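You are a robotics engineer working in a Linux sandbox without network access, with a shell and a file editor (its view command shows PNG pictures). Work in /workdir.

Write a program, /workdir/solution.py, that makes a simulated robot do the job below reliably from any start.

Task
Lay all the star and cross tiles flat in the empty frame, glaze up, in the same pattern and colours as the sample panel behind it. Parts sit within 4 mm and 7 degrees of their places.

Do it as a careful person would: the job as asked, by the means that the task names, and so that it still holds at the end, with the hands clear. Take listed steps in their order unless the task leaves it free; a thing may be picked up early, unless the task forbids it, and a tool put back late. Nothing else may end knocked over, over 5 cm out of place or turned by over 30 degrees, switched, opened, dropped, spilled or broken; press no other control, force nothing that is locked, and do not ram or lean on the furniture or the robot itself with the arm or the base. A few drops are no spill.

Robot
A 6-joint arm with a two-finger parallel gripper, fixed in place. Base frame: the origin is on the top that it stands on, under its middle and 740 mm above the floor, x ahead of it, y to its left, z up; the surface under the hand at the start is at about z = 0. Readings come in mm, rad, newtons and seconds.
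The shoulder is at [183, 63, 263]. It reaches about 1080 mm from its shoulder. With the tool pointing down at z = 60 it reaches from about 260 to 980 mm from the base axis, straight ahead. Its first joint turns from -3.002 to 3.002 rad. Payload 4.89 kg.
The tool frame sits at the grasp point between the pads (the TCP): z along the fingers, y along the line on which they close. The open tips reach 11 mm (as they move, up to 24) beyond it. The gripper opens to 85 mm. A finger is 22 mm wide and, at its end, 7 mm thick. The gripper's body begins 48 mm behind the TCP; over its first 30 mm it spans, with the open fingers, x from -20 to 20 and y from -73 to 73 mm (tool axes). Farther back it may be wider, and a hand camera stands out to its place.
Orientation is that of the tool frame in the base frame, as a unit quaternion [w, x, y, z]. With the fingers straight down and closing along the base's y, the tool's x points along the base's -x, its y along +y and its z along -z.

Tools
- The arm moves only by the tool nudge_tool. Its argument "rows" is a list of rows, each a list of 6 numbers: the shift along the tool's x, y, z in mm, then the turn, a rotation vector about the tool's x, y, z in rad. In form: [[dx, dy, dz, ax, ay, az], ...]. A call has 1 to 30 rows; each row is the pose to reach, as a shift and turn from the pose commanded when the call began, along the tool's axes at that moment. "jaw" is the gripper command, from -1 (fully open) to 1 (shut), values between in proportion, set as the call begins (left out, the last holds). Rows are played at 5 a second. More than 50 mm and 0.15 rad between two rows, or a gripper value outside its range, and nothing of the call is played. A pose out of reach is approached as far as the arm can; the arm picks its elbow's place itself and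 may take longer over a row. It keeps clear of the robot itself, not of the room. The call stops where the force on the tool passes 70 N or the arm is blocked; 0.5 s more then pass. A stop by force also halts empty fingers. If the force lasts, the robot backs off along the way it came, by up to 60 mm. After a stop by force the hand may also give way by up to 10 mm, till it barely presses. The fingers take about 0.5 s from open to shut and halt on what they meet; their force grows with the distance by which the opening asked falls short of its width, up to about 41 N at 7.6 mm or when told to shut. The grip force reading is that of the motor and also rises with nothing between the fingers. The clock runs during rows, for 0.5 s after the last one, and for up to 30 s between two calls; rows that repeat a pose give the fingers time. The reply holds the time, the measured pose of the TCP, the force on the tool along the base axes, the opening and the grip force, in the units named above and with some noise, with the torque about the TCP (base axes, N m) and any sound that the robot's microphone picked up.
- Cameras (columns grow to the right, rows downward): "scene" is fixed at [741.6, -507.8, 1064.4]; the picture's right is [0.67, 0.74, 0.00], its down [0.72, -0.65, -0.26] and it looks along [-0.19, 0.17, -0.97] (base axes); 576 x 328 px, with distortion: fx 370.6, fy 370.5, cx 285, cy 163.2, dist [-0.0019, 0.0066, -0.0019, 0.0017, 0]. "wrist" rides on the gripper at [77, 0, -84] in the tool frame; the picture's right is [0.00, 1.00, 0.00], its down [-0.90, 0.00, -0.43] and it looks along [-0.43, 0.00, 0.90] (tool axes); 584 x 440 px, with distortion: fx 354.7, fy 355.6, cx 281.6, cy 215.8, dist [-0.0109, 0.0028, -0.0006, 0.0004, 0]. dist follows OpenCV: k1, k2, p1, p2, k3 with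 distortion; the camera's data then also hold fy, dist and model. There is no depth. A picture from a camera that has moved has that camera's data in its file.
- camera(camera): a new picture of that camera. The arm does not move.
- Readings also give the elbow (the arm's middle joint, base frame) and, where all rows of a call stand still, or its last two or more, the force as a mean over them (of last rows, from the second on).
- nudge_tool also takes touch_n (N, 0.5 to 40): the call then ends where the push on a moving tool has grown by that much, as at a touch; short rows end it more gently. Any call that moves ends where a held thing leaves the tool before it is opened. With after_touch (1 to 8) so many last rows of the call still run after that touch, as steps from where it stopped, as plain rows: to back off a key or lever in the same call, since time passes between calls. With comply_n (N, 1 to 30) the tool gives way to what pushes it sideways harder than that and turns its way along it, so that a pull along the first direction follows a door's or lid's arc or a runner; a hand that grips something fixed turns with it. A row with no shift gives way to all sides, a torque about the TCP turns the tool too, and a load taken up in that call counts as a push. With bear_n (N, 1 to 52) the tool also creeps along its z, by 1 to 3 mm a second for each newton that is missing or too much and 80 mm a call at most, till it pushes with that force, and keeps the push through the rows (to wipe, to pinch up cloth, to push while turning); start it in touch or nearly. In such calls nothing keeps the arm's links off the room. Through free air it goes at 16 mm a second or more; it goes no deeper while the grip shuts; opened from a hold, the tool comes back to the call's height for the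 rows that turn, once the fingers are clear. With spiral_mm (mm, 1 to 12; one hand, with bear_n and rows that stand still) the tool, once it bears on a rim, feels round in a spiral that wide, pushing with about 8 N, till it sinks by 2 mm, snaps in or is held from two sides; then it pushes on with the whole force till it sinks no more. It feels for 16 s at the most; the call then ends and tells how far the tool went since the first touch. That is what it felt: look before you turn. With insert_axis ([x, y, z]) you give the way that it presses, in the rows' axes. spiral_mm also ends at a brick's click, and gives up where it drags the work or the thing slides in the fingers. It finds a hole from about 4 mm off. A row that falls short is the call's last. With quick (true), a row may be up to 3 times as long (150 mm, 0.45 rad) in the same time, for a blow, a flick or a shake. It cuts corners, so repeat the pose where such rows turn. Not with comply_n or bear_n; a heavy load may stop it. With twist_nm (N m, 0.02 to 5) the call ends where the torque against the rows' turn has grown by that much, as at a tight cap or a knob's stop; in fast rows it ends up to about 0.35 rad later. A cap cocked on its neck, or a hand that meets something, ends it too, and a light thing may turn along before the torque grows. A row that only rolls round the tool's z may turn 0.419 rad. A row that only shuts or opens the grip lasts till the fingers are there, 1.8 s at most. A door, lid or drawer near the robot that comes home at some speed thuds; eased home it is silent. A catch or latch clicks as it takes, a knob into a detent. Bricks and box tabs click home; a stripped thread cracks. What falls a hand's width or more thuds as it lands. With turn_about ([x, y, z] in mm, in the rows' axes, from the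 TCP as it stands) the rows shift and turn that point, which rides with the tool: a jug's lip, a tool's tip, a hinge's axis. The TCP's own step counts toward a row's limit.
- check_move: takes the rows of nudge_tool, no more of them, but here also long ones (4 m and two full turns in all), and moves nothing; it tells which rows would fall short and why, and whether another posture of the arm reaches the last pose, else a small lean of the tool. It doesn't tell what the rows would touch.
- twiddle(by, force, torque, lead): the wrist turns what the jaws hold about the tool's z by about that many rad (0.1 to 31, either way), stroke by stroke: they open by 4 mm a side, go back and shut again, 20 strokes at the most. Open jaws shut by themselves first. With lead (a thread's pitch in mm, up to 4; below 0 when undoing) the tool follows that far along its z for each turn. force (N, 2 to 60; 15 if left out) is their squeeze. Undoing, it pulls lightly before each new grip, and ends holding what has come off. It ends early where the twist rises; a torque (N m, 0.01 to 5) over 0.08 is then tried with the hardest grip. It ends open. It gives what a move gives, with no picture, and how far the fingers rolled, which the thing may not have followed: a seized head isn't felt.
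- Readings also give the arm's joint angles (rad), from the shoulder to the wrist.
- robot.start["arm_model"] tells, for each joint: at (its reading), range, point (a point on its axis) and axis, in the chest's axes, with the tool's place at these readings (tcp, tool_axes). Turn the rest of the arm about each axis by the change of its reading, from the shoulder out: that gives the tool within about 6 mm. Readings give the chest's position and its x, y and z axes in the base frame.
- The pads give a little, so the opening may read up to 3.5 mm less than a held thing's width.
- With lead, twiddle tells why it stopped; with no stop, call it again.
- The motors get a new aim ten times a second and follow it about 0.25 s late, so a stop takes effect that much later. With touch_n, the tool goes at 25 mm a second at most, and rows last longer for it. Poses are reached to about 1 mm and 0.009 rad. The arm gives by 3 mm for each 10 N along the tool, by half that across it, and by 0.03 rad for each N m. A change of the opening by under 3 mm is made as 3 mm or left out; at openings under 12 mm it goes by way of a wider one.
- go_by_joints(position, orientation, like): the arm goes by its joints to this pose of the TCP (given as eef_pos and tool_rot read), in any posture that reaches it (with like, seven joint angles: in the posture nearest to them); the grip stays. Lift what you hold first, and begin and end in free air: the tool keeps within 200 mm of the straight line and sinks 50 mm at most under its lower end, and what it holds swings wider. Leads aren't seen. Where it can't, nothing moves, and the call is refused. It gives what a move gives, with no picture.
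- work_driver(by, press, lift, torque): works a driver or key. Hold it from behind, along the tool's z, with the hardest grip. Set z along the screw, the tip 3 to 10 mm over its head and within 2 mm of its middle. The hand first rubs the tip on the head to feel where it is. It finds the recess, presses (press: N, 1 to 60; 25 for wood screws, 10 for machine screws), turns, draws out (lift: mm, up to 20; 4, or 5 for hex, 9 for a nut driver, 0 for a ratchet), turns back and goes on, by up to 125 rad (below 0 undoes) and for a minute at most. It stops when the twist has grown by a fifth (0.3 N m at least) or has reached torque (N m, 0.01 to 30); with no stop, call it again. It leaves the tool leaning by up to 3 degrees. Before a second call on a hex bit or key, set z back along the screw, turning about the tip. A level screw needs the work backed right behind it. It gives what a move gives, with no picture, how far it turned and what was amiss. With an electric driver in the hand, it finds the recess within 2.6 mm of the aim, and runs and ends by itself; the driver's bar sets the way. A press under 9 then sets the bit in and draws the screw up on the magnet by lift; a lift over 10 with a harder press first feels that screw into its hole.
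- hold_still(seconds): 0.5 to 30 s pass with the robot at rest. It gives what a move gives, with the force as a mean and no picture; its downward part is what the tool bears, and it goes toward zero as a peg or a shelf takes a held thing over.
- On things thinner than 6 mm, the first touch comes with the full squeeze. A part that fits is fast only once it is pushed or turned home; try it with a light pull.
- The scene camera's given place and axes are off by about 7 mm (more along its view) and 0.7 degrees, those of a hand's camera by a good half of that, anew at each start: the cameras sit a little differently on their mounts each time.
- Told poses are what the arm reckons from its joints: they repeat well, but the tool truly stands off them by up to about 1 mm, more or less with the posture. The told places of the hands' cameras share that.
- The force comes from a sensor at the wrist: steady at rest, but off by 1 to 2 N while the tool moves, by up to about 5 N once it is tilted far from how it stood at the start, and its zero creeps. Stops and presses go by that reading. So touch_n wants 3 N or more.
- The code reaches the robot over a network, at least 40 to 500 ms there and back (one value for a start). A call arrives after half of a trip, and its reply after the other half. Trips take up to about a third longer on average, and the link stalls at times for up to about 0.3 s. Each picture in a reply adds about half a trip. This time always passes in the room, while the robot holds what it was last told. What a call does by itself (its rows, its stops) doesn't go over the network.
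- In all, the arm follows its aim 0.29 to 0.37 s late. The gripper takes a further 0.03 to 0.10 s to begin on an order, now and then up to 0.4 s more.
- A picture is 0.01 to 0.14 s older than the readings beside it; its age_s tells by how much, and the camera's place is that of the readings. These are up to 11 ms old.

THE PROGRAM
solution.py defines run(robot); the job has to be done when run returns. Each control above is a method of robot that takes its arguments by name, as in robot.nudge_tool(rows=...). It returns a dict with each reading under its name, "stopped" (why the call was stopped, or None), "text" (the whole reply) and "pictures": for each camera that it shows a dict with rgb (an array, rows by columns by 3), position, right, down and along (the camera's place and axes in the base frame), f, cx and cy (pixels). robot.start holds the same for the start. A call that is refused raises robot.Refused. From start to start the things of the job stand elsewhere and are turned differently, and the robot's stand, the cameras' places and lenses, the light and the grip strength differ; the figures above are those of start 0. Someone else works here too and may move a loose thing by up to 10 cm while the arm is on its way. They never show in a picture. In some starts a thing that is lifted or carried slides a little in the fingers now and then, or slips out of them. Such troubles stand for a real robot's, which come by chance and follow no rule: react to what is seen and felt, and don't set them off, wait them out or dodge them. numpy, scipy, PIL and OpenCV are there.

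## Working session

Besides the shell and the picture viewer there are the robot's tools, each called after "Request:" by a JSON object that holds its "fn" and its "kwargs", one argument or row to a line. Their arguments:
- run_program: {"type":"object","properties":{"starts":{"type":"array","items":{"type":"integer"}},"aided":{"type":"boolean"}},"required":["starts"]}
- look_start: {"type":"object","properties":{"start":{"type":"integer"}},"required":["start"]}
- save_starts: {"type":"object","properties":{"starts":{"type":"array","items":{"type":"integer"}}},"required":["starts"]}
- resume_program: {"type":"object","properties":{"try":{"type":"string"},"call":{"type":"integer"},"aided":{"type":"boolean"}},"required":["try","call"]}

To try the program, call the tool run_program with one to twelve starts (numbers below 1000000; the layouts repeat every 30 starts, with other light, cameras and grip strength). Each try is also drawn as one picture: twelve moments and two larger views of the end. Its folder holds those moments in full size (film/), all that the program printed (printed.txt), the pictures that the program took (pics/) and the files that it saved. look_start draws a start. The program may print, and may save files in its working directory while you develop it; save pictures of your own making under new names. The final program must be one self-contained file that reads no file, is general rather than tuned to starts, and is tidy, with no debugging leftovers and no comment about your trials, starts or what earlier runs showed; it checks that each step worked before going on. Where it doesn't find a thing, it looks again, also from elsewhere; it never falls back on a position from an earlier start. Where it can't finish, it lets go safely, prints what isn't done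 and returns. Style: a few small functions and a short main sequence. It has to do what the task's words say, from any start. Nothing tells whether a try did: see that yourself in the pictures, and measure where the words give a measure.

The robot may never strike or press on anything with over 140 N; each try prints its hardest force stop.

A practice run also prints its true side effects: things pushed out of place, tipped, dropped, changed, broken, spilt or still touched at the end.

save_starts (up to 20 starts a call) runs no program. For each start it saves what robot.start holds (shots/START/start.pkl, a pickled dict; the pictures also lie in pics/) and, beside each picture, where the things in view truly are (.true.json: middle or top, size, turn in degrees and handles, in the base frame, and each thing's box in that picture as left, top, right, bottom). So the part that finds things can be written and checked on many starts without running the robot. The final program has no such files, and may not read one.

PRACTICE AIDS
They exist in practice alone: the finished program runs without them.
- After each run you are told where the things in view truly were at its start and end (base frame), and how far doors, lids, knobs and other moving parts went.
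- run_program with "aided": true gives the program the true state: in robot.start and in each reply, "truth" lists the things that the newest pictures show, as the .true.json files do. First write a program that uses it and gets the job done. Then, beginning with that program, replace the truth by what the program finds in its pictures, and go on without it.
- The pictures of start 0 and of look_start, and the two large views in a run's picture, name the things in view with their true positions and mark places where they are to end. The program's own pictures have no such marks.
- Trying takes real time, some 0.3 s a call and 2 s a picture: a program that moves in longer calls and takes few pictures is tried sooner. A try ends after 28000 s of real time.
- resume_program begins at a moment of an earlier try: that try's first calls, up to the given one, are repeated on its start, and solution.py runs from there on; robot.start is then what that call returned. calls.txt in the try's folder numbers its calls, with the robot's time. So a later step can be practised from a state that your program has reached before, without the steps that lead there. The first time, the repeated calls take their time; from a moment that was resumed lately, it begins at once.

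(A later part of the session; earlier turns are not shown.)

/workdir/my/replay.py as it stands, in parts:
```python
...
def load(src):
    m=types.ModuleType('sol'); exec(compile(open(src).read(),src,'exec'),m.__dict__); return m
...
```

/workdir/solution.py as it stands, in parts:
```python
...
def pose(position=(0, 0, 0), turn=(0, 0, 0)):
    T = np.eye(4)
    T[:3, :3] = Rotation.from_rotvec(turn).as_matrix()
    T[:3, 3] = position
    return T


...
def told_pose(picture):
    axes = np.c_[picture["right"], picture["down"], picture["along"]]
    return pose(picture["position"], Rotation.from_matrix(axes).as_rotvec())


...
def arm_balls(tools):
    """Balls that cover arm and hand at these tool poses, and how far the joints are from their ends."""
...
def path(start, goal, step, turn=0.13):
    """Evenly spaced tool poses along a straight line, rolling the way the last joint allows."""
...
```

View /workdir/runs/007_start9/film.png

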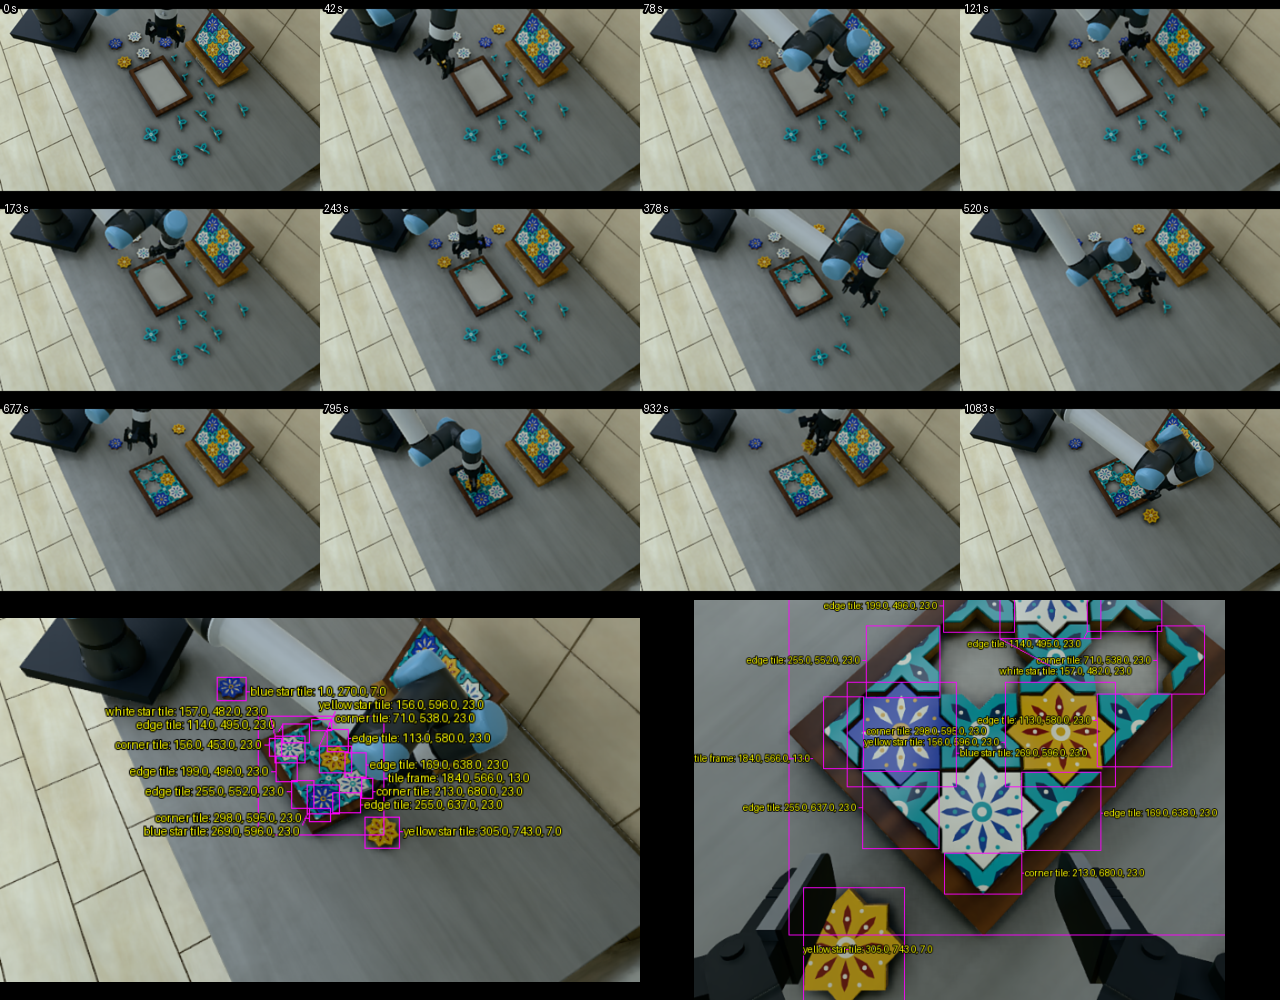

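```bash
cd /workdir && cat > my/t13.py <<'EOF'
import sys,pickle,glob; sys.path.insert(0,'/workdir/my')
from replay import *
m=load('solution.py'); np.set_printoptions(precision=2,suppress=True,linewidth=200)
names=sum([[n]*k for n,k in (('upper',5),('elbow',3),('fore',10),('w1',5),('w2',4),('hand',5),('cam',2),('body',4),('fing',4))],[]); names=np.array(names)
rows=[]
for d in sorted(glob.glob('runs/007*')):
    st,calls=pickle.load(open(d+'/rec.pkl','rb'))
    for i,c in enumerate(calls):
        o=c[2]
        if c[0]!='nudge_tool': continue
        T=m.pose(o['eef_pos'],m.Rotation.from_quat(np.roll(o['tool_rot'],-1)).as_rotvec())
        C,R,sp=m.arm_balls(T[None]); C=C[0]
        D=m.norm(C[:,None]-C[None],axis=2)-R[:,None]-R[None]
        g=[D[np.ix_(names==a,names==b)].min() for a,b in (('fore','cam'),('fore','hand'),('fore','body'),('upper','cam'),('upper','hand'),('fore','w2'))]
        q=[float(x) for x in [l for l in o['text'].split('\n') if l.startswith('joint angles')][0].split('[')[1][:-1].split(',')]
        rows.append((d[-6:],i+1,'body' in o['text'],np.round(g),q,np.round(m.told_pose({'position':[0,0,0],'right':[1,0,0],'down':[0,1,0],'along':[0,0,1]})[0,0])))
for r in rows:
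    if r[2] and r[1]<40: print(r[:5])
print()
for r in sorted([r for r in rows if not r[2]],key=lambda r:r[3][0])[:8]: print(r[:5])
print()
for r in sorted([r for r in rows if not r[2]],key=lambda r:-r[4][4])[:8]: print(r[:5])
print()
for r in sorted([r for r in rows if not r[2]],key=lambda r:-r[4][0]+r[4][1]*3)[:12]: print(r[:5])
EOF
python3 my/t13.py
```

```text
('start9', 19, True, array([124.,  74., 121., 409., 313.,  41.]), [1.857, -0.059, 0.0, 2.208, 2.37, 1.836, -2.309])
('start9', 20, True, array([125.,  74., 122., 408., 313.,  41.]), [1.854, -0.061, 0.0, 2.21, 2.365, 1.831, -2.302])
('start9', 21, True, array([125.,  74., 122., 408., 312.,  41.]), [1.85, -0.065, 0.0, 2.213, 2.365, 1.829, -2.306])
('start9', 22, True, array([124.,  74., 122., 405., 310.,  41.]), [1.824, -0.077, 0.0, 2.222, 2.361, 1.831, -2.293])
('start9', 33, True, array([117.,  73., 121., 418., 328.,  41.]), [2.028, 0.01, 0.0, 2.133, 2.344, 1.854, -2.171])
('start9', 34, True, array([117.,  73., 121., 417., 327.,  41.]), [2.028, 0.009, 0.0, 2.135, 2.342, 1.854, -2.171])
('start9', 35, True, array([117.,  73., 121., 417., 327.,  41.]), [2.028, 0.009, 0.0, 2.135, 2.342, 1.854, -2.171])
('start9', 36, True, array([117.,  73., 121., 417., 329.,  41.]), [2.026, 0.007, 0.0, 2.131, 2.327, 1.854, -2.162])
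('start9', 37, True, array([117.,  73., 121., 416., 328.,  41.]), [2.025, 0.003, 0.0, 2.135, 2.328, 1.854, -2.166])
('start9', 38, True, array([117.,  73., 121., 415., 328.,  41.]), [2.021, 0.002, 0.0, 2.136, 2.327, 1.854, -2.159])

('start2', 321, False, array([ 36.,  62., 121., 266., 213.,  41.]), [-0.869, 0.222, 0.0, 2.665, 2.517, 2.133, -0.932])
('start2', 324, False, array([ 36.,  62., 121., 270., 204.,  41.]), [-0.876, 0.37, 0.0, 2.672, 2.674, 2.135, -0.937])
('start2', 325, False, array([ 37.,  62., 122., 273., 200.,  41.]), [-0.874, 0.471, 0.0, 2.667, 2.763, 2.129, -0.939])
('start2', 326, False, array([ 37.,  62., 122., 273., 201.,  41.]), [-0.869, 0.471, 0.0, 2.665, 2.754, 2.131, -0.932])
('start2', 327, False, array([ 39.,  63., 125., 300., 280.,  41.]), [-0.89, 0.386, 0.0, 2.37, 2.33, 2.107, -0.859])
('start0', 18, False, array([ 42.,  64., 126., 261., 268.,  41.]), [0.012, -0.276, 0.0, 2.388, 1.775, 2.086, -0.948])
('start9', 628, False, array([ 42.,  61., 111., 419., 393.,  41.]), [1.344, 1.073, 0.0, 0.805, 1.667, 2.152, -1.216])
('start9', 695, False, array([ 42.,  61., 112., 418., 393.,  41.]), [1.344, 1.077, 0.0, 0.792, 1.662, 2.15, -1.213])

('start9', 232, False, array([210.,  62., 211., 312., 145.,  41.]), [0.857, 0.412, 0.0, 2.63, 3.531, 1.187, 2.527])
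('start9', 230, False, array([210.,  63., 211., 314., 147.,  41.]), [0.857, 0.407, 0.0, 2.628, 3.513, 1.19, 2.515])
('start9', 482, False, array([105.,  65.,  95., 352., 203.,  41.]), [1.484, 0.417, 0.0, 2.471, 3.267, 2.059, -2.286])
('start9', 41, False, array([103.,  65.,  94., 377., 234.,  41.]), [1.508, 0.461, 0.0, 2.356, 3.183, 2.072, -2.248])
('start9', 731, False, array([102.,  65.,  94., 378., 236.,  41.]), [1.511, 0.454, 0.0, 2.356, 3.17, 2.073, -2.246])
('start9', 383, False, array([118.,  69., 103., 443., 281.,  41.]), [1.306, 0.6, 0.0, 2.065, 3.122, 1.988, -2.459])
('start2', 299, False, array([156.,  78., 151., 290., 165.,  41.]), [-1.122, 0.377, 0.0, 2.712, 3.093, 1.567, 0.74])
('start2', 300, False, array([156.,  78., 151., 291., 166.,  41.]), [-1.121, 0.375, 0.0, 2.712, 3.089, 1.571, 0.744])

('start9', 707, False, array([126.,  74., 122., 424., 324.,  41.]), [1.888, 0.01, 0.0, 2.143, 2.388, 1.829, -2.335])
('start9', 17, False, array([125.,  74., 121., 424., 323.,  41.]), [1.89, 0.014, 0.0, 2.147, 2.396, 1.836, -2.334])
('start2', 20, False, array([119.,  73., 120., 324., 252.,  41.]), [-1.126, -0.686, 0.0, 2.532, 2.054, 1.854, -2.206])
('start9', 721, False, array([120.,  73., 120., 491., 365.,  41.]), [1.993, 0.354, 0.0, 1.707, 2.271, 1.85, -2.231])
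('start9', 31, False, array([120.,  73., 120., 492., 365.,  41.]), [1.993, 0.363, 0.0, 1.698, 2.264, 1.85, -2.229])
('start9', 467, False, array([136.,  78., 154., 363., 236.,  41.]), [1.571, 0.232, 0.0, 2.498, 2.721, 1.578, -2.039])
('start9', 480, False, array([129.,  74., 123., 397., 265.,  41.]), [1.316, 0.148, 0.0, 2.353, 2.751, 1.819, -2.381])
('start0', 18, False, array([ 42.,  64., 126., 261., 268.,  41.]), [0.012, -0.276, 0.0, 2.388, 1.775, 2.086, -0.948])
('start9', 39, False, array([127.,  74., 123., 416., 289.,  41.]), [1.353, 0.225, 0.0, 2.248, 2.714, 1.822, -2.34])
('start9', 729, False, array([127.,  74., 123., 417., 289.,  41.]), [1.347, 0.227, 0.0, 2.246, 2.716, 1.819, -2.344])
('start9', 465, False, array([ 97.,  72., 121., 389., 294.,  41.]), [1.337, 0.227, 0.0, 2.262, 2.567, 1.908, -1.82])
('start9', 75, False, array([ 95.,  72., 121., 391., 299.,  41.]), [1.367, 0.241, 0.0, 2.239, 2.553, 1.913, -1.796])
```

```bash
cd /workdir && wc -l src/*.py && cat build.sh && cat src/p1_things.py
```

```text
   61 src/dev_tail.py
  224 src/p1_things.py
  238 src/p2_vision.py
  236 src/p3_arm.py
  539 src/p4_job.py
 1298 total
#!/bin/bash
cd /workdir/src
cat p1_things.py p2_vision.py p3_arm.py p4_job.py > /workdir/solution.py
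[ "$1" = final ] || cat dev_tail.py >> /workdir/solution.py
"""Lay star and cross tiles into a frame, copying the sample panel behind it.

Lengths are in mm, angles in rad, poses are 4x4 matrices in the base frame.
A tile's origin is the middle of its painted rosette, on the glaze.  The frame's
origin is on the table under its middle, with y pointing at the sample.
"""
from collections import Counter, namedtuple
from copy import deepcopy
from functools import lru_cache
from itertools import islice

import cv2
import numpy as np
from numpy.linalg import inv, norm
from scipy import fft
from scipy.ndimage import gaussian_filter1d
from scipy.spatial.transform import Rotation

DEG = np.pi / 180


# ---------------------------------------------------------------- geometry

def pose(position=(0, 0, 0), turn=(0, 0, 0)):
    T = np.eye(4)
    T[:3, :3] = Rotation.from_rotvec(turn).as_matrix()
    T[:3, 3] = position
    return T


def level(x=0.0, y=0.0, z=0.0, yaw=0.0):
    return pose((x, y, z), (0, 0, yaw))


def raised(T, dz):
    return level(z=dz) @ T


def apply(T, points):
    return np.asarray(points, float) @ T[:3, :3].T + T[:3, 3]


def heading(T):
    return np.arctan2(T[1, 0], T[0, 0])


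def slope(T):
    return np.arccos(min(1.0, abs(T[2, 2])))


def difference(A, B):
    """Shift and turn that lead from A to B, in the axes of A."""
    D = inv(A) @ B
    return np.r_[D[:3, 3], Rotation.from_matrix(D[:3, :3]).as_rotvec()]


def spread(A, B):
    return norm(A[:2, 3] - B[:2, 3])


def turned(points, angle):
    c, s = np.cos(angle), np.sin(angle)
    return np.asarray(points, float) @ np.array([[c, s], [-s, c]])


def rectangle(half_x, half_y):
    return np.array([[-1, -1], [1, -1], [1, 1], [-1, 1]]) * [half_x, half_y]


def distance_outside(polygon, points):
    """Signed distance of points in the plane from a polygon."""
    contour = np.float32(polygon)
    return np.array([-cv2.pointPolygonTest(contour, (float(p[0]), float(p[1])), True) for p in points])


# ---------------------------------------------------------------- the things of the job

PITCH, THICK = 80.0, 14.0                # pattern pitch, tile thickness
TIP, SHOULDER, WAIST = 38.6, 27.9, 10.7  # a cross's arm: length, straight part, half width
FLOOR, RIM = 16.0, 25.0                  # heights of the frame's bed and rim
LAID = FLOOR + THICK
TOLERANCE = (4.0, 7 * DEG)
INSIDE, OUTSIDE = rectangle(120.4, 80.4), rectangle(138.5, 98.5)

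STARS = ("blue", "white", "yellow")
CROSSES = ("corner", "edge", "cross")
STAR = np.vstack([turned([[29.5 if k % 2 else TIP, 0]], k * np.pi / 8) for k in range(16)])
ARM = [[SHOULDER, -WAIST], [TIP, 0], [SHOULDER, WAIST], [WAIST, WAIST]]
CROSS = np.vstack([turned(ARM, k * np.pi / 2) for k in range(4)])
OUTLINE = {"cross": CROSS,
           "edge": np.vstack([[[1 - TIP, 1], [TIP - 1, 1]], CROSS[2:9]]),
           "corner": np.vstack([[[1, 1], [TIP - 1, 1]], CROSS[2:5], [[1, TIP - 1]]]),
           **{kind: STAR for kind in STARS}}
SYMMETRY = {"cross": 4, "edge": 1, "corner": 1, **{kind: 8 for kind in STARS}}
BEVEL = 0.8                              # the painted face stands this far above the outline
STAR_PETAL = [[7.8, 0], [18.0, -3.2], [22.85, -2.4], [28.1, 0], [22.85, 2.4], [18.0, 3.2]]
CROSS_PETAL = [[8.7, 0], [18.3, -4.4], [23.0, -3.2], [27.8, 0], [23.0, 3.2], [18.3, 4.4]]

# Colours as multiples of the table's grey.
GREY, CREAM, CLAY = (1.0, 1.0, 1.0), (1.65, 1.62, 1.5), (0.8, 0.55, 0.25)
WOOD, BED, TEAL = (0.65, 0.32, 0.14), (1.35, 1.35, 1.3), (0.15, 1.15, 1.2)
GLAZE = {"blue": (0.15, 0.3, 1.25), "white": CREAM, "yellow": (1.6, 1.2, 0.12),
         **{kind: TEAL for kind in CROSSES}}
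PETAL = {"blue": CREAM, "white": (0.15, 0.4, 1.05), "yellow": (0.9, 0.2, 0.1),
         **{kind: (0.05, 0.3, 0.55) for kind in CROSSES}}
# Mixes of red, green and blue that fall off sharply across a thing's outline.
WOODEN = (1.0, -0.3, -0.7)
CONTRAST = {"blue": (-0.5, -0.5, 1.0), "white": (0.0, 0.4, 0.6), "yellow": (0.6, 0.4, -0.7),
            **{kind: (-1.0, 0.5, 0.5) for kind in CROSSES}}

Tile = namedtuple("Tile", "kind pose")
Edges = namedtuple("Edges", "points normals mixes")

STAR_PLACES = [level(x * PITCH, y * PITCH) for y in (-0.5, 0.5) for x in (-1, 0, 1)]
CROSS_PLACES = [Tile(kind, level(x * PITCH, y * PITCH, 0, quarter * np.pi / 2)) for kind, x, y, quarter in [
    ("corner", -1.5, -1, 0), ("corner", 1.5, -1, 1), ("corner", 1.5, 1, 2), ("corner", -1.5, 1, 3),
    ("edge", -0.5, -1, 0), ("edge", 0.5, -1, 0), ("edge", 1.5, 0, 1),
    ("edge", 0.5, 1, 2), ("edge", -0.5, 1, 2), ("edge", -1.5, 0, 3),
    ("cross", -0.5, 0, 0), ("cross", 0.5, 0, 0)]]


def petals(kind):
    count, petal = (8, STAR_PETAL) if kind in STARS else (4, CROSS_PETAL)
    return [turned(petal, 2 * np.pi * k / count) for k in range(count)]


def outline_of(tile):
    return apply(tile.pose, np.c_[OUTLINE[tile.kind], np.zeros(len(OUTLINE[tile.kind]))])


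def middle_of(tile):
    return outline_of(tile).mean(0)


def polygon_edges(polygon, mix, step=2.5, margin=2.0, z=0.0):
    """Points along a polygon's sides with their outward normals."""
    points, normals = [], []
    for a, b in zip(polygon, np.roll(polygon, -1, 0)):
        length = norm(b - a)
        along = (b - a) / length
        for s in np.linspace(margin, length - margin, max(1, round(length / step) - 1)):
            points.append([*(a + s * along), z])
            normals.append([along[1], -along[0], 0])
    return Edges(np.array(points), np.array(normals), np.tile(mix, (len(points), 1)))


def joined(parts):
    return Edges(*(np.vstack(field) for field in zip(*parts)))


def chosen(edges, which):
    return Edges(*(field[which] for field in edges))


@lru_cache(None)
def tile_edges(kind):
    outline = polygon_edges(OUTLINE[kind], CONTRAST[kind])
    if kind in STARS:
        mix = np.sign(sum(PETAL[kind]) - sum(GLAZE[kind])) * np.array([0.3, 0.4, 0.0])
        return joined([outline] + [polygon_edges(p, mix, 3.0, 2.5, BEVEL) for p in petals(kind)])
    radius = norm(outline.points, axis=1)
    on_cream = (radius < 8.5) | ((abs(radius - 18.3) < 2.5) & (abs(outline.points[:, :2]).min(1) < 2))
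    return chosen(outline, ~on_cream)


@lru_cache(None)
def panel_edges():
    return joined([Edges(apply(T, e.points), e.normals @ T[:3, :3].T, e.mixes)
                   for T, e in ((place.pose, tile_edges(place.kind)) for place in CROSS_PLACES)])


def frame_edges(eye, laid=()):
    """The rim's edges that stand out against what lies beyond them, seen from eye.

    Inner edges next to the middles of laid tiles are left out.  All is in the frame's axes.
    """
    outer, inner = (polygon_edges(polygon, WOODEN, 4, 5, RIM) for polygon in (OUTSIDE, INSIDE[::-1]))
    for middle in laid:
        inner = chosen(inner, norm(inner.points - middle, axis=1) > 48)
    edges = joined([outer, inner])
    return chosen(edges, ((eye - edges.points) * edges.normals).sum(1) < 0)


def drawing(layers, half, scale, yaw=0.0):
    """A plan of (polygon, colour) layers, half mm to each side, at scale mm a pixel."""
    size, fine = 2 * int(half / scale) + 1, 4
    canvas = np.zeros((size * fine, size * fine, 3), np.float32)
    for polygon, colour in layers:
        corners = turned(polygon, yaw) * fine / scale + (size * fine - 1) / 2
        cv2.fillPoly(canvas, [np.int32(np.round(corners * 16))], colour, shift=4)
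    return cv2.resize(canvas, (size, size), interpolation=cv2.INTER_AREA)


def stencil(outline, layers, ground, border, scale, yaw):
    """How a thing looks from above, and the mask of it and a border round it."""
    half = norm(outline, axis=1).max() + border + scale
    cover = drawing([(outline, GREY)], half, scale, yaw)
    look = cover * drawing(layers, half, scale, yaw) + (1 - cover) * np.float32(ground)
    width = 2 * round(border / scale) + 1
    mask = cv2.dilate(np.uint8(cover[..., 0] > 0.5), cv2.getStructuringElement(cv2.MORPH_ELLIPSE, (width, width)))
    return look, np.float32(mask)


@lru_cache(None)
def tile_stencil(kind, scale, yaw):
    circle = np.vstack([turned([[1, 0]], a) for a in np.arange(16) * np.pi / 8])
    layers = [(rectangle(50, 50), GLAZE[kind]), (7 * circle, CREAM), (3.2 * circle, GLAZE[kind])]
    layers += [(p, PETAL[kind]) for p in petals(kind)]
    return stencil(OUTLINE[kind], layers, (0.75, 0.7, 0.6), 4, scale, yaw)


@lru_cache(None)
def frame_stencil(scale, yaw, empty):
    look, mask = stencil(OUTSIDE, [(2 * OUTSIDE, WOOD), (INSIDE, BED)], GREY, 15, scale, yaw)
    inside = drawing([(INSIDE, GREY)], len(mask) // 2 * scale, scale, yaw)[..., 0] > 0.5
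    return look, mask if empty else mask * ~inside


@lru_cache(None)
def panel_stencil(scale, yaw):
    layers = [(outline_of(place)[:, :2], TEAL) for place in CROSS_PLACES]
    return stencil(INSIDE, layers, GREY, 15, scale, yaw)
```

```bash
cd /workdir && cat src/p2_vision.py
```

```text
# ---------------------------------------------------------------- seeing

def told_pose(picture):
    axes = np.c_[picture["right"], picture["down"], picture["along"]]
    return pose(picture["position"], Rotation.from_matrix(axes).as_rotvec())


class View:
    """A picture with its camera; mount is the camera's offset from its told pose."""

    def __init__(self, picture, mount=np.eye(4), hand=()):
        self.picture, self.told, self.mount = picture, told_pose(picture), mount
        rgb = np.float32(picture["rgb"])
        self.clear = np.zeros(rgb.shape[:2], np.uint8)
        self.clear[3:-3, 3:-3] = 1
        for part in hand:
            self.hide(part)
        self.rgb = rgb / self.grey(rgb[self.clear > 0][::7])

    @staticmethod
    def grey(colours):
        """The prevailing neutral colour, which is the table's."""
        colours = colours[colours.min(1) > 0.7 * colours.max(1)]
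        if len(colours) < 50:
            return np.float32([110, 110, 110])
        return np.maximum(np.median(colours, 0), 10)

    @property
    def eye(self):
        return (self.told @ self.mount)[:3, 3]

    def project(self, points):
        p = self.picture
        local = apply(inv(self.told @ self.mount), points)
        x, y = (np.clip(local[..., k] / np.maximum(local[..., 2], 1.0), -3, 3) for k in (0, 1))
        k1, k2, p1, p2, k3 = p.get("dist", np.zeros(5))
        r = np.minimum(x * x + y * y, 2.0)
        radial = 1 + r * (k1 + r * (k2 + r * k3))
        u = x * radial + 2 * p1 * x * y + p2 * (r + 2 * x * x)
        v = y * radial + p1 * (r + 2 * y * y) + 2 * p2 * x * y
        return np.stack([p["cx"] + p["f"] * u, p["cy"] + p.get("fy", p["f"]) * v], -1)

    def hide(self, corners):
        """Leave out what a convex body covers."""
        cv2.fillConvexPoly(self.clear, cv2.convexHull(np.int32(np.round(self.project(corners)))), 0)

    def erase(self, outline):
        """Paint over a face that is accounted for."""
        corners = [np.int32(np.round(self.project(outline)))]
        cv2.polylines(cv2.fillPoly(self.rgb, corners, GREY), corners, True, GREY, 3)

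    def sample(self, pixels):
        """Colours at an array of pixel places, and whether they can be seen."""
        pixels = np.float32(pixels)
        return (cv2.remap(self.rgb, pixels, None, cv2.INTER_LINEAR),
                cv2.remap(self.clear, pixels, None, cv2.INTER_NEAREST) > 0)

    def shows(self, points):
        return self.sample(self.project(points)[None])[1][0]

    def plan(self, plane, half, scale):
        """The picture as seen square-on to a plane, half mm to each side of its origin."""
        steps = np.arange(-2 * int(half / scale) - 1, 2 * int(half / scale) + 1) * scale / 2 + scale / 4
        x, y = np.meshgrid(steps, steps)
        colours, seen = self.sample(self.project(apply(plane, np.dstack([x, y, 0 * x]))))
        colours[~seen] = GREY
        return cv2.resize(colours, None, fx=0.5, fy=0.5, interpolation=cv2.INTER_AREA), seen[::2, ::2]


def matches(plan, stencils, mixes, scale, least):
    """Yields (score, pose in the plan) where a stencil correlates with a plan, best first.

    The stencils go by yaw; both sides are compared in the given mixes of red, green and blue.
    """
    size = (fft.next_fast_len(len(plan) + len(stencils[0][0]) // 2, True),) * 2

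    def tints(colours):
        return np.maximum(colours @ np.float32(mixes).T, 0).transpose(2, 0, 1)

    def slide(spectrum, kernel):
        full = fft.irfft2(spectrum * fft.rfft2(kernel[..., ::-1, ::-1], size), size)
        window = slice(kernel.shape[-1] // 2, kernel.shape[-1] // 2 + len(plan))
        return full[..., window, window]

    image = tints(plan)
    sums = fft.rfft2(np.concatenate([image, (image ** 2).sum(0, keepdims=True)]), size)
    scores = []
    for look, mask in stencils.values():
        look = tints(look)
        look = (look - look[:, mask > 0].mean(1)[:, None, None]) * mask
        energy, local = (look ** 2).sum(), slide(sums, mask)
        variance = local[-1] - (local[:-1] ** 2).sum(0) / mask.sum()
        scores.append(slide(sums[:-1], look).sum(0) / np.sqrt(energy * np.maximum(variance, 0.08 * energy)))
    best, yaws = np.max(scores, 0), np.array(list(stencils))[np.argmax(scores, 0)]
    rows, columns = np.nonzero((best > least) & (best == cv2.dilate(best, np.ones((11, 11)))))
    for row, column in sorted(zip(rows, columns), key=lambda at: -best[at]):
        x, y = (np.array([column, row]) - len(plan) // 2) * scale
        yield best[row, column], level(x, y, 0, yaws[row, column])


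def trace(view, edges, T, reach):
    """Looks up to reach mm across a model's edges for the picture's own.

    Returns the model's edges that were found, their pixels and directions, and how many are in view.
    """
    at = view.project(apply(T, edges.points))
    along = view.project(apply(T, edges.points + np.cross([0, 0, 1], edges.normals))) - at
    outward = view.project(apply(T, edges.points + edges.normals)) - at
    across = along[:, ::-1] * [1, -1] / np.maximum(norm(along, axis=1, keepdims=True), 1e-9)
    across *= np.sign((across * outward).sum(1, keepdims=True))
    width = np.clip(reach * np.median(norm(along, axis=1)), 2.5, 40)
    offsets = np.arange(-width, width + 0.1, 0.25)
    colours, seen = view.sample(at[:, None] + offsets[:, None] * across[:, None])
    fall = -4 * gaussian_filter1d((colours * edges.mixes[:, None]).sum(2), 3, axis=1, order=1, mode="nearest")
    crest = (fall > np.roll(fall, 1, 1)) & (fall >= np.roll(fall, -1, 1)) & seen
    peak = (fall * crest * (1 - 0.4 * abs(offsets) / width))[:, 1:-1].argmax(1) + 1
    before, top, after = (fall[np.arange(len(at)), peak + k] for k in (-1, 0, 1))
    seen = seen[:, len(offsets) // 2 - 8:len(offsets) // 2 + 8].all(1)
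    found = seen & crest[np.arange(len(at)), peak] & (top > 0.03)
    offset = offsets[peak] + 0.125 * (before - after) / np.minimum(before - 2 * top + after, -1e-9)
    pixels = at + offset[:, None] * across
    return chosen(edges, found), pixels[found], across[found], seen.sum()


def misses(view, traced, T, swell=0.0):
    """Pixels by which a model at pose T lies off the edges that were traced."""
    edges, pixels, across, _ = traced
    return ((view.project(apply(T, edges.points + swell * edges.normals)) - pixels) * across).sum(1)


def robust_solve(residuals, sigmas, spread_px, start):
    """Least squares that shrugs off outliers, with a pull of 1 / sigma on each unknown."""
    x = start.copy()
    steps = np.diag(1e-3 * sigmas)
    for _ in range(4):
        r = residuals(x)
        J = np.array([(residuals(x + step) - r) / 1e-3 for step in steps]).T
        weighted = J.T / (1 + (r / spread_px) ** 2) / spread_px ** 2
        x = x - sigmas * np.linalg.solve(weighted @ J + np.eye(len(x)), weighted @ r + x / sigmas)
    return x


# How far a thing may be from where it was expected: shifts, turns, and swell of its outline by blur.
FLAT = np.array([10, 10, 1e-3, 1e-5, 1e-5, 0.2, 0.06])
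FREE = np.array([15, 15, 15, 0.2, 0.2, 0.2, 0.06])


def fit(views, edges_for, T, sigmas, reaches):
    """Moves a model onto its edges in the views.  Returns the pose and the share of edges that agree."""
    x = np.zeros(7)
    for reach in reaches:
        traces = [trace(view, edges_for(view), T @ pose(x[:3], x[3:6]), reach) for view in views]

        def residuals(x):
            moved = T @ pose(x[:3], x[3:6])
            return np.concatenate([misses(v, t, moved, x[6]) for v, t in zip(views, traces)])

        x = robust_solve(residuals, sigmas, 0.5 * reach, x)
    slack = max(0.8, 0.55 * views[0].picture["f"] / norm(views[0].eye - T[:3, 3]))
    agreement = 1 / (1 + (residuals(x) / slack) ** 4)
    return T @ pose(x[:3], x[3:6]), agreement.sum() / max(sum(t[3] for t in traces), 15)


def fit_tile(views, tile, sigmas, reaches=(5, 3, 2, 1, 1)):
    T, quality = fit(views, lambda view: tile_edges(tile.kind), tile.pose, sigmas, reaches)
    return Tile(tile.kind, T), quality


def fit_frame(view, frame, laid, sigmas, reaches):
    edges = frame_edges(apply(inv(frame), view.eye), [apply(inv(frame), middle) for middle in laid])
    return fit([view], lambda _: edges, frame, sigmas, reaches)


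def spot_frame(view, centre=(0, 0), half=1000, empty=True):
    """(score, pose) of what looks most like the frame."""
    plan, _ = view.plan(level(*centre[:2], RIM), half, 6)
    stencils = {yaw: frame_stencil(6, yaw, empty) for yaw in np.arange(0, 180, 5) * DEG}
    score, offset = next(matches(plan, stencils, [WOODEN, (0.15, 0.15, 0.15)], 6, 0.2), (0.0, np.eye(4)))
    return score, level(*centre[:2]) @ offset


def spot_tiles(view, centre, half, height, kinds):
    """Rough poses of the tiles whose glaze lies at about this height."""
    plane, scale = level(*centre[:2], height), 2
    plan, _ = view.plan(plane, half, scale)
    for kind in kinds:
        stencils = {yaw: tile_stencil(kind, scale, yaw) for yaw in np.arange(0, 360 / SYMMETRY[kind], 9) * DEG}
        mix = CONTRAST["blue" if kind == "white" else kind]
        yield from (Tile(kind, plane @ T) for _, T in islice(matches(plan, stencils, [mix], scale, 0.5), 10))


def calibrate(views, frame):
    """The camera's offset on its mount and the frame's pose, from views of the empty frame."""
    sigmas, x = np.r_[[10.0] * 3, [0.03] * 3, 30, 30, 0.2, 0.3], np.zeros(10)

    def arrange(x):
        for view in views:
            view.mount = pose(x[:3], x[3:6])
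        return frame @ level(x[6], x[7], 0, x[8])

    def residuals(x):
        T = arrange(x)
        return np.concatenate([misses(v, t, T, x[9]) for v, t in zip(views, traces)])

    for reach in (14, 10, 6, 3, 1, 1):
        T = arrange(x)
        traces = [trace(view, frame_edges(apply(inv(T), view.eye)), T, reach) for view in views]
        x = robust_solve(residuals, sigmas, 0.5 * reach, x)
    quality = (abs(residuals(x)) < 0.8).sum() / max(sum(t[3] for t in traces), 100)
    return pose(x[:3], x[3:6]), arrange(x), quality


def glaze_of(view, T):
    """Which colour the star at pose T has."""
    spots = np.vstack([turned([[17, 0], [21, 0]], (k + 0.5) * np.pi / 4) for k in range(8)])
    colours, seen = view.sample(view.project(apply(T, np.c_[spots, np.zeros(16)]))[None])
    if seen.sum() < 6:
        return None
    red, green, blue = np.median(colours[seen], 0)
    return "blue" if blue > 1.3 * red else "yellow" if red > 1.4 * blue else "white"


def in_full_view(view, tile, share=0.95):
    edges = tile_edges(tile.kind)
    return view.shows(apply(tile.pose, edges.points + 5 * edges.normals)).mean() >= share


def spot_panel(view, guess):
    """The sample panel's pose, found near a guess, or None."""
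    plan, _ = view.plan(guess, 260, 3)
    stencils = {yaw: panel_stencil(3, yaw) for yaw in np.arange(-9, 10, 3) * DEG}
    for _, offset in matches(plan, stencils, [CONTRAST["cross"]], 3, 0.3):
        panel, quality = fit([view], lambda _: panel_edges(), guess @ offset, 3 * FREE, (9, 7, 5, 3, 2, 1, 1))
        if quality > 0.6:
            return panel
    return None
```

```bash
cd /workdir && cat src/p3_arm.py
```

```text
# ---------------------------------------------------------------- the arm

SHOULDER_AXIS = np.array([60.0, 0.0, 263.0])
UPPER_ARM, FOREARM, WRIST_OFFSET, WRIST_LINK, HAND = 425.0, 392.0, 134.0, 100.0, 242.0
SPAN, ROLL_LIMIT = (150.0, 800.0), 2.88    # shoulder to wrist; last joint
OWN_BODY = [((-125, -245, 60), (152, 115, 102)), ((-10, -70, 0), (130, 70, 330))]
OPEN = 85.0


class Stuck(Exception):
    """The job can't go on."""


def hand_pose(yaw, tilt=0.0):
    """Fingers down, camera looking along yaw; a positive tilt turns the fingers toward the camera's side."""
    return level(yaw=yaw) @ pose(turn=(0, np.pi + tilt, 0))


def tip_reach(opening):
    """How far the fingertips stand beyond the TCP."""
    return np.interp(opening, [21, 34, 43, 55, 68, 77, 85], [24.1, 23.2, 22.1, 19.7, 16.7, 13.9, 11.0])


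def finger_points(opening):
    """Points on the lower ends of the fingers, in the tool's axes."""
    profile = [(0, 0), (7.5, 0), (0, 10), (10, 10), (0, 20), (15, 20)]
    return np.array([[x, side * (opening / 2 + out), tip_reach(opening) - up]
                     for side in (-1, 1) for x in (-11, -4, 4, 11) for out, up in profile])


def hand_bodies(opening):
    """Convex bodies that cover the hand in the wrist picture, in the tool's axes."""
    y, z = opening / 2, tip_reach(opening)
    pad = [(10, y, z - 0.5), (10, y + 9, z - 0.5), (11, y, z - 40), (14, y + 17, z - 20)]
    links = [(15, y + 2, z - 32), (17, y + 20, z - 22), (20, 0, -58), (20, y / 2 + 55, -45)]
    return [[(front * x, side * y, z) for x, y, z in body for front in (-1, 1)]
            for body in (pad, links) for side in (-1, 1)]


def wrist_axes(positions, fingers):
    """For tool positions and finger directions: the wrist, the shoulder's axis and the wrist link's."""
    wrist = positions - HAND * fingers
    x, y = (wrist - SHOULDER_AXIS)[:, :2].T
    swing = np.arctan2(y, x) - np.arcsin(np.minimum(WRIST_OFFSET / np.hypot(x, y), 1))
    side = np.c_[-np.sin(swing), np.cos(swing), 0 * swing]
    link = np.cross(fingers, side)
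    return wrist, side, link / norm(link, axis=1, keepdims=True)


def roll_of(tools):
    """The last joint's angle at these tool poses."""
    link = wrist_axes(tools[:, :3, 3], tools[:, :3, 2])[2]
    return np.arctan2((link * tools[:, :3, 1]).sum(1), -(link * tools[:, :3, 0]).sum(1))


def arm_balls(tools):
    """Balls that cover arm and hand at these tool poses, and how far the joints are from their ends."""
    wrist, side, link = wrist_axes(tools[:, :3, 3], tools[:, :3, 2])
    ahead, up = np.cross(side, [0, 0, 1]), np.array([0, 0, 1])
    far_end = wrist - WRIST_LINK * link - WRIST_OFFSET * side
    out, high = ((far_end - SHOULDER_AXIS) * ahead).sum(1), far_end[:, 2] - SHOULDER_AXIS[2]
    span = np.hypot(out, high)
    lean = np.arctan2(out, high) - np.arccos(np.clip(
        (UPPER_ARM ** 2 + span ** 2 - FOREARM ** 2) / (2 * UPPER_ARM * span), -1, 1))
    elbow = SHOULDER_AXIS + UPPER_ARM * (np.sin(lean)[:, None] * ahead + np.cos(lean)[:, None] * up)

    def on_tool(*point):
        return tools[:, :3, :3] @ point + tools[:, :3, 3]

    rods = [((SHOULDER_AXIS + elbow) / 2 + 138 * side, elbow + 138 * side, 55, 5),
            (elbow + 20 * side, elbow + 147 * side, 58, 3), (elbow + 7 * side, far_end + 7 * side, 42, 10),
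            (far_end - 13 * side, far_end + 134 * side, 44, 5), (wrist - 110 * link, wrist + 10 * link, 44, 4),
            (on_tool(0, 0, -HAND - 20), on_tool(0, 0, -95), 43, 5), (on_tool(50, 0, -100), on_tool(80, 0, -95), 26, 2),
            (on_tool(0, -50, -55), on_tool(0, 50, -55), 25, 4), (on_tool(0, -40, -10), on_tool(0, 40, -10), 16, 4)]
    centres = np.stack([a + s * (b - a) for a, b, _, n in rods for s in np.linspace(0, 1, n)], 1)
    radii = np.array([radius for _, _, radius, n in rods for _ in range(n)])
    sideways = abs((tools[:, :3, 2] * side).sum(1))
    spare = np.min([span - SPAN[0], SPAN[1] - span, out - 60,
                    300 * (ROLL_LIMIT - abs(roll_of(tools))), 300 * (0.76 - sideways)], 0)
    return centres, radii, spare


def box_gap(points, low, high):
    beyond = np.maximum(np.subtract(low, points), points - np.array(high))
    return norm(np.maximum(beyond, 0), axis=-1) + np.minimum(beyond.max(-1), 0)


def clearance(tools, panels):
    """The room that the arm has at each tool pose; below zero where it has none or can't reach.

    The sample leans on a stand, and the table ends at a wall behind that.
    """
    tools = np.asarray(tools)
    centres, radii, spare = arm_balls(tools)
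    gaps = [box_gap(centres, *box) - radii for box in OWN_BODY]
    gaps.append(np.where(np.arange(len(radii)) < len(radii) - 8, centres[..., 2] - radii - 15, np.inf))
    for panel in panels:
        on_table = apply(inv(level(*panel[:2, 3], 0, heading(panel))), centres)
        gaps += [box_gap(apply(inv(panel), centres), (-140, -100, -30), (140, 100, 0)) - radii,
                 box_gap(on_table, (-152, -72, 0), (152, 115, 28)) - radii,
                 box_gap(on_table, (-140, 20, 0), (140, 115, 160)) - radii,
                 190 - on_table[..., 1] - radii]
    return np.minimum(np.min(gaps, (0, 2)), np.where(spare > 0, 15 + spare, spare))


def path(start, goal, step, turn=0.13):
    """Evenly spaced tool poses along a straight line, rolling the way the last joint allows."""
    ends = np.array([start, goal])
    rolls = roll_of(ends)

    def at(s):
        def blend(pair):
            return np.outer(1 - s, pair[0]) + np.outer(s, pair[1])

        position, z, roll = blend(ends[:, :3, 3]), blend(ends[:, :3, 2]), blend(rolls)
        z /= norm(z, axis=1, keepdims=True)
        link = wrist_axes(position, z)[2]
        x = -np.cos(roll) * link - np.sin(roll) * np.cross(z, link)
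        tools = np.tile(np.eye(4), (len(s), 1, 1))
        tools[:, :3] = np.stack([x, np.cross(z, x), z, position], 2)
        return tools

    fine = np.linspace(0, 1, 41)
    tools = at(fine)
    turns = Rotation.from_matrix(tools[:, :3, :3])
    effort = np.maximum(norm(np.diff(tools[:, :3, 3], axis=0), axis=1) / step,
                        (turns[:-1].inv() * turns[1:]).magnitude() / turn)
    effort = np.r_[0, np.cumsum(effort + 1e-9)]
    return list(at(np.interp(np.linspace(0, effort[-1], int(effort[-1]) + 2)[1:], effort, fine)))


class Arm:
    """Moves the hand and takes its pictures."""

    def __init__(self, robot):
        self.robot, self.mount, self.panels, self.hub, self.shut = robot, np.eye(4), [], None, False
        self.read(robot.start)
        self.camera = inv(self.tool) @ told_pose(robot.start["pictures"]["wrist"])

    def read(self, reply):
        self.tool = pose(reply["eef_pos"], Rotation.from_quat(np.roll(reply["tool_rot"], -1)).as_rotvec())
        self.opening, self.stopped = reply["opening"], reply["stopped"]

    def holds(self):
        return self.shut and self.opening > 4

    def look(self):
        picture = self.robot.camera(camera="wrist")["pictures"]["wrist"]
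        self.tool = told_pose(picture) @ inv(self.camera)
        return View(picture, self.mount, [apply(self.tool, body) for body in hand_bodies(self.opening)])

    def rows(self, tools):
        return [difference(self.tool, tool).tolist() for tool in tools]

    def follow(self, tools, opening=None, **options):
        """Plays tool poses; False where the robot stopped on the way."""
        if opening is not None:
            options["jaw"], self.shut = float(np.clip(1 - 2 * opening / OPEN, -1, 1)), opening == 0
        while tools:
            tools = path(self.tool, tools[0], 46, 0.143) + tools[1:]
            self.read(self.robot.nudge_tool(rows=self.rows(tools[:23]), **options))
            if self.stopped:
                return False
            tools = tools[23:]
        return True

    def route(self, goal, height):
        """The shortest clear way to a pose that crosses the table with the TCP at this height or above."""
        ways = []
        for z in (height, height + 50, 260):
            a, b = (raised(T, max(0, z - T[2, 3])) for T in (self.tool, goal))
            ways.append([a, b, goal])
            for T in (a, b) if self.hub is not None else ():
                middle = level(*self.hub[:2], min(a[2, 3], b[2, 3])) @ hand_pose(heading(T) + np.pi)
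                ways.append([a, middle, b, goal])
        wanted = min(25, *clearance([self.tool, goal], self.panels)) - 3
        best = 5, None
        for way in ways:
            legs = [(a, b) for a, b in zip([self.tool] + way, way) if norm(difference(a, b)) > 1e-6]
            tools = [T for leg in legs for T in path(*leg, 42)] or [goal]
            room = clearance(tools, self.panels).min()
            if room >= wanted:
                return tools
            best = max(best, (room, tools), key=lambda option: option[0])
        return best[1]

    def travel(self, goal, height=70):
        """Goes to a pose through free air, opening the hand if it is empty; True once it is there."""
        tools = self.route(goal, height)
        if tools is None or not self.follow(tools, None if self.holds() else OPEN):
            return False
        return norm(difference(self.tool, goal)[:3]) < 10

    def can_reach(self, *tools):
        return "would fall short" not in self.robot.check_move(rows=self.rows(tools))

    def settle(self, goal, within, **options):
        """Works off what a move has left over; False where the robot stopped."""
        for _ in range(4):
            off = difference(self.tool, goal)
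            if norm(off[:2]) < within and abs(off[2]) < within and norm(off[3:]) < within / 50:
                break
            if not self.follow(path(self.tool, goal, 20), **options):
                return False
        return True

    def lower(self, goal, within):
        """Goes down to a pose, the last part slowly; False where it touched something first."""
        near = raised(goal, np.clip(self.tool[2, 3] - goal[2, 3], 0, 20))
        return (self.follow(path(self.tool, near, 5) + path(near, goal, 2), touch_n=4)
                and self.settle(goal, within, touch_n=4))

    def grip(self):
        self.follow([self.tool] * 3, 0)

    def rise(self, dz, opening=None):
        """Goes straight up, after the fingers have moved if an opening is given."""
        wait, off = [] if opening is None else [self.tool] * 4, raised(self.tool, 6)
        return self.follow(wait + [off] + path(off, raised(self.tool, dz), 20), opening)

    def aim(self, point, distance, direction=(0, 0, -1), yaws=np.arange(0, 360, 30) * DEG):
        """Brings a point into the upper middle of the wrist picture and returns that view, or None."""
        lens = self.camera @ self.mount
        ray = lens[:3, :3] @ [0, -0.1, 1]
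        tools = np.array([hand_pose(yaw, tilt * DEG) for yaw in yaws for tilt in (-35, -20, -5, 10, 20, 35, 50)])
        tools[:, :3, 3] = point - tools[:, :3, :3] @ (lens[:3, 3] + distance * ray)
        room = clearance(tools, self.panels)
        askew = np.arccos(np.clip(tools[:, :3, :3] @ ray @ direction / norm(ray) / norm(direction), -1, 1))
        cost = askew / 0.25 + abs(roll_of(tools) - roll_of(self.tool[None])) + np.maximum(50 - room, 0) / 10
        usable = (room > 20) & (tools[:, 2, 3] > 85)
        for k in [k for k in np.argsort(cost) if usable[k]][:3]:
            if self.travel(tools[k], 85):
                return self.look()
        return None
```

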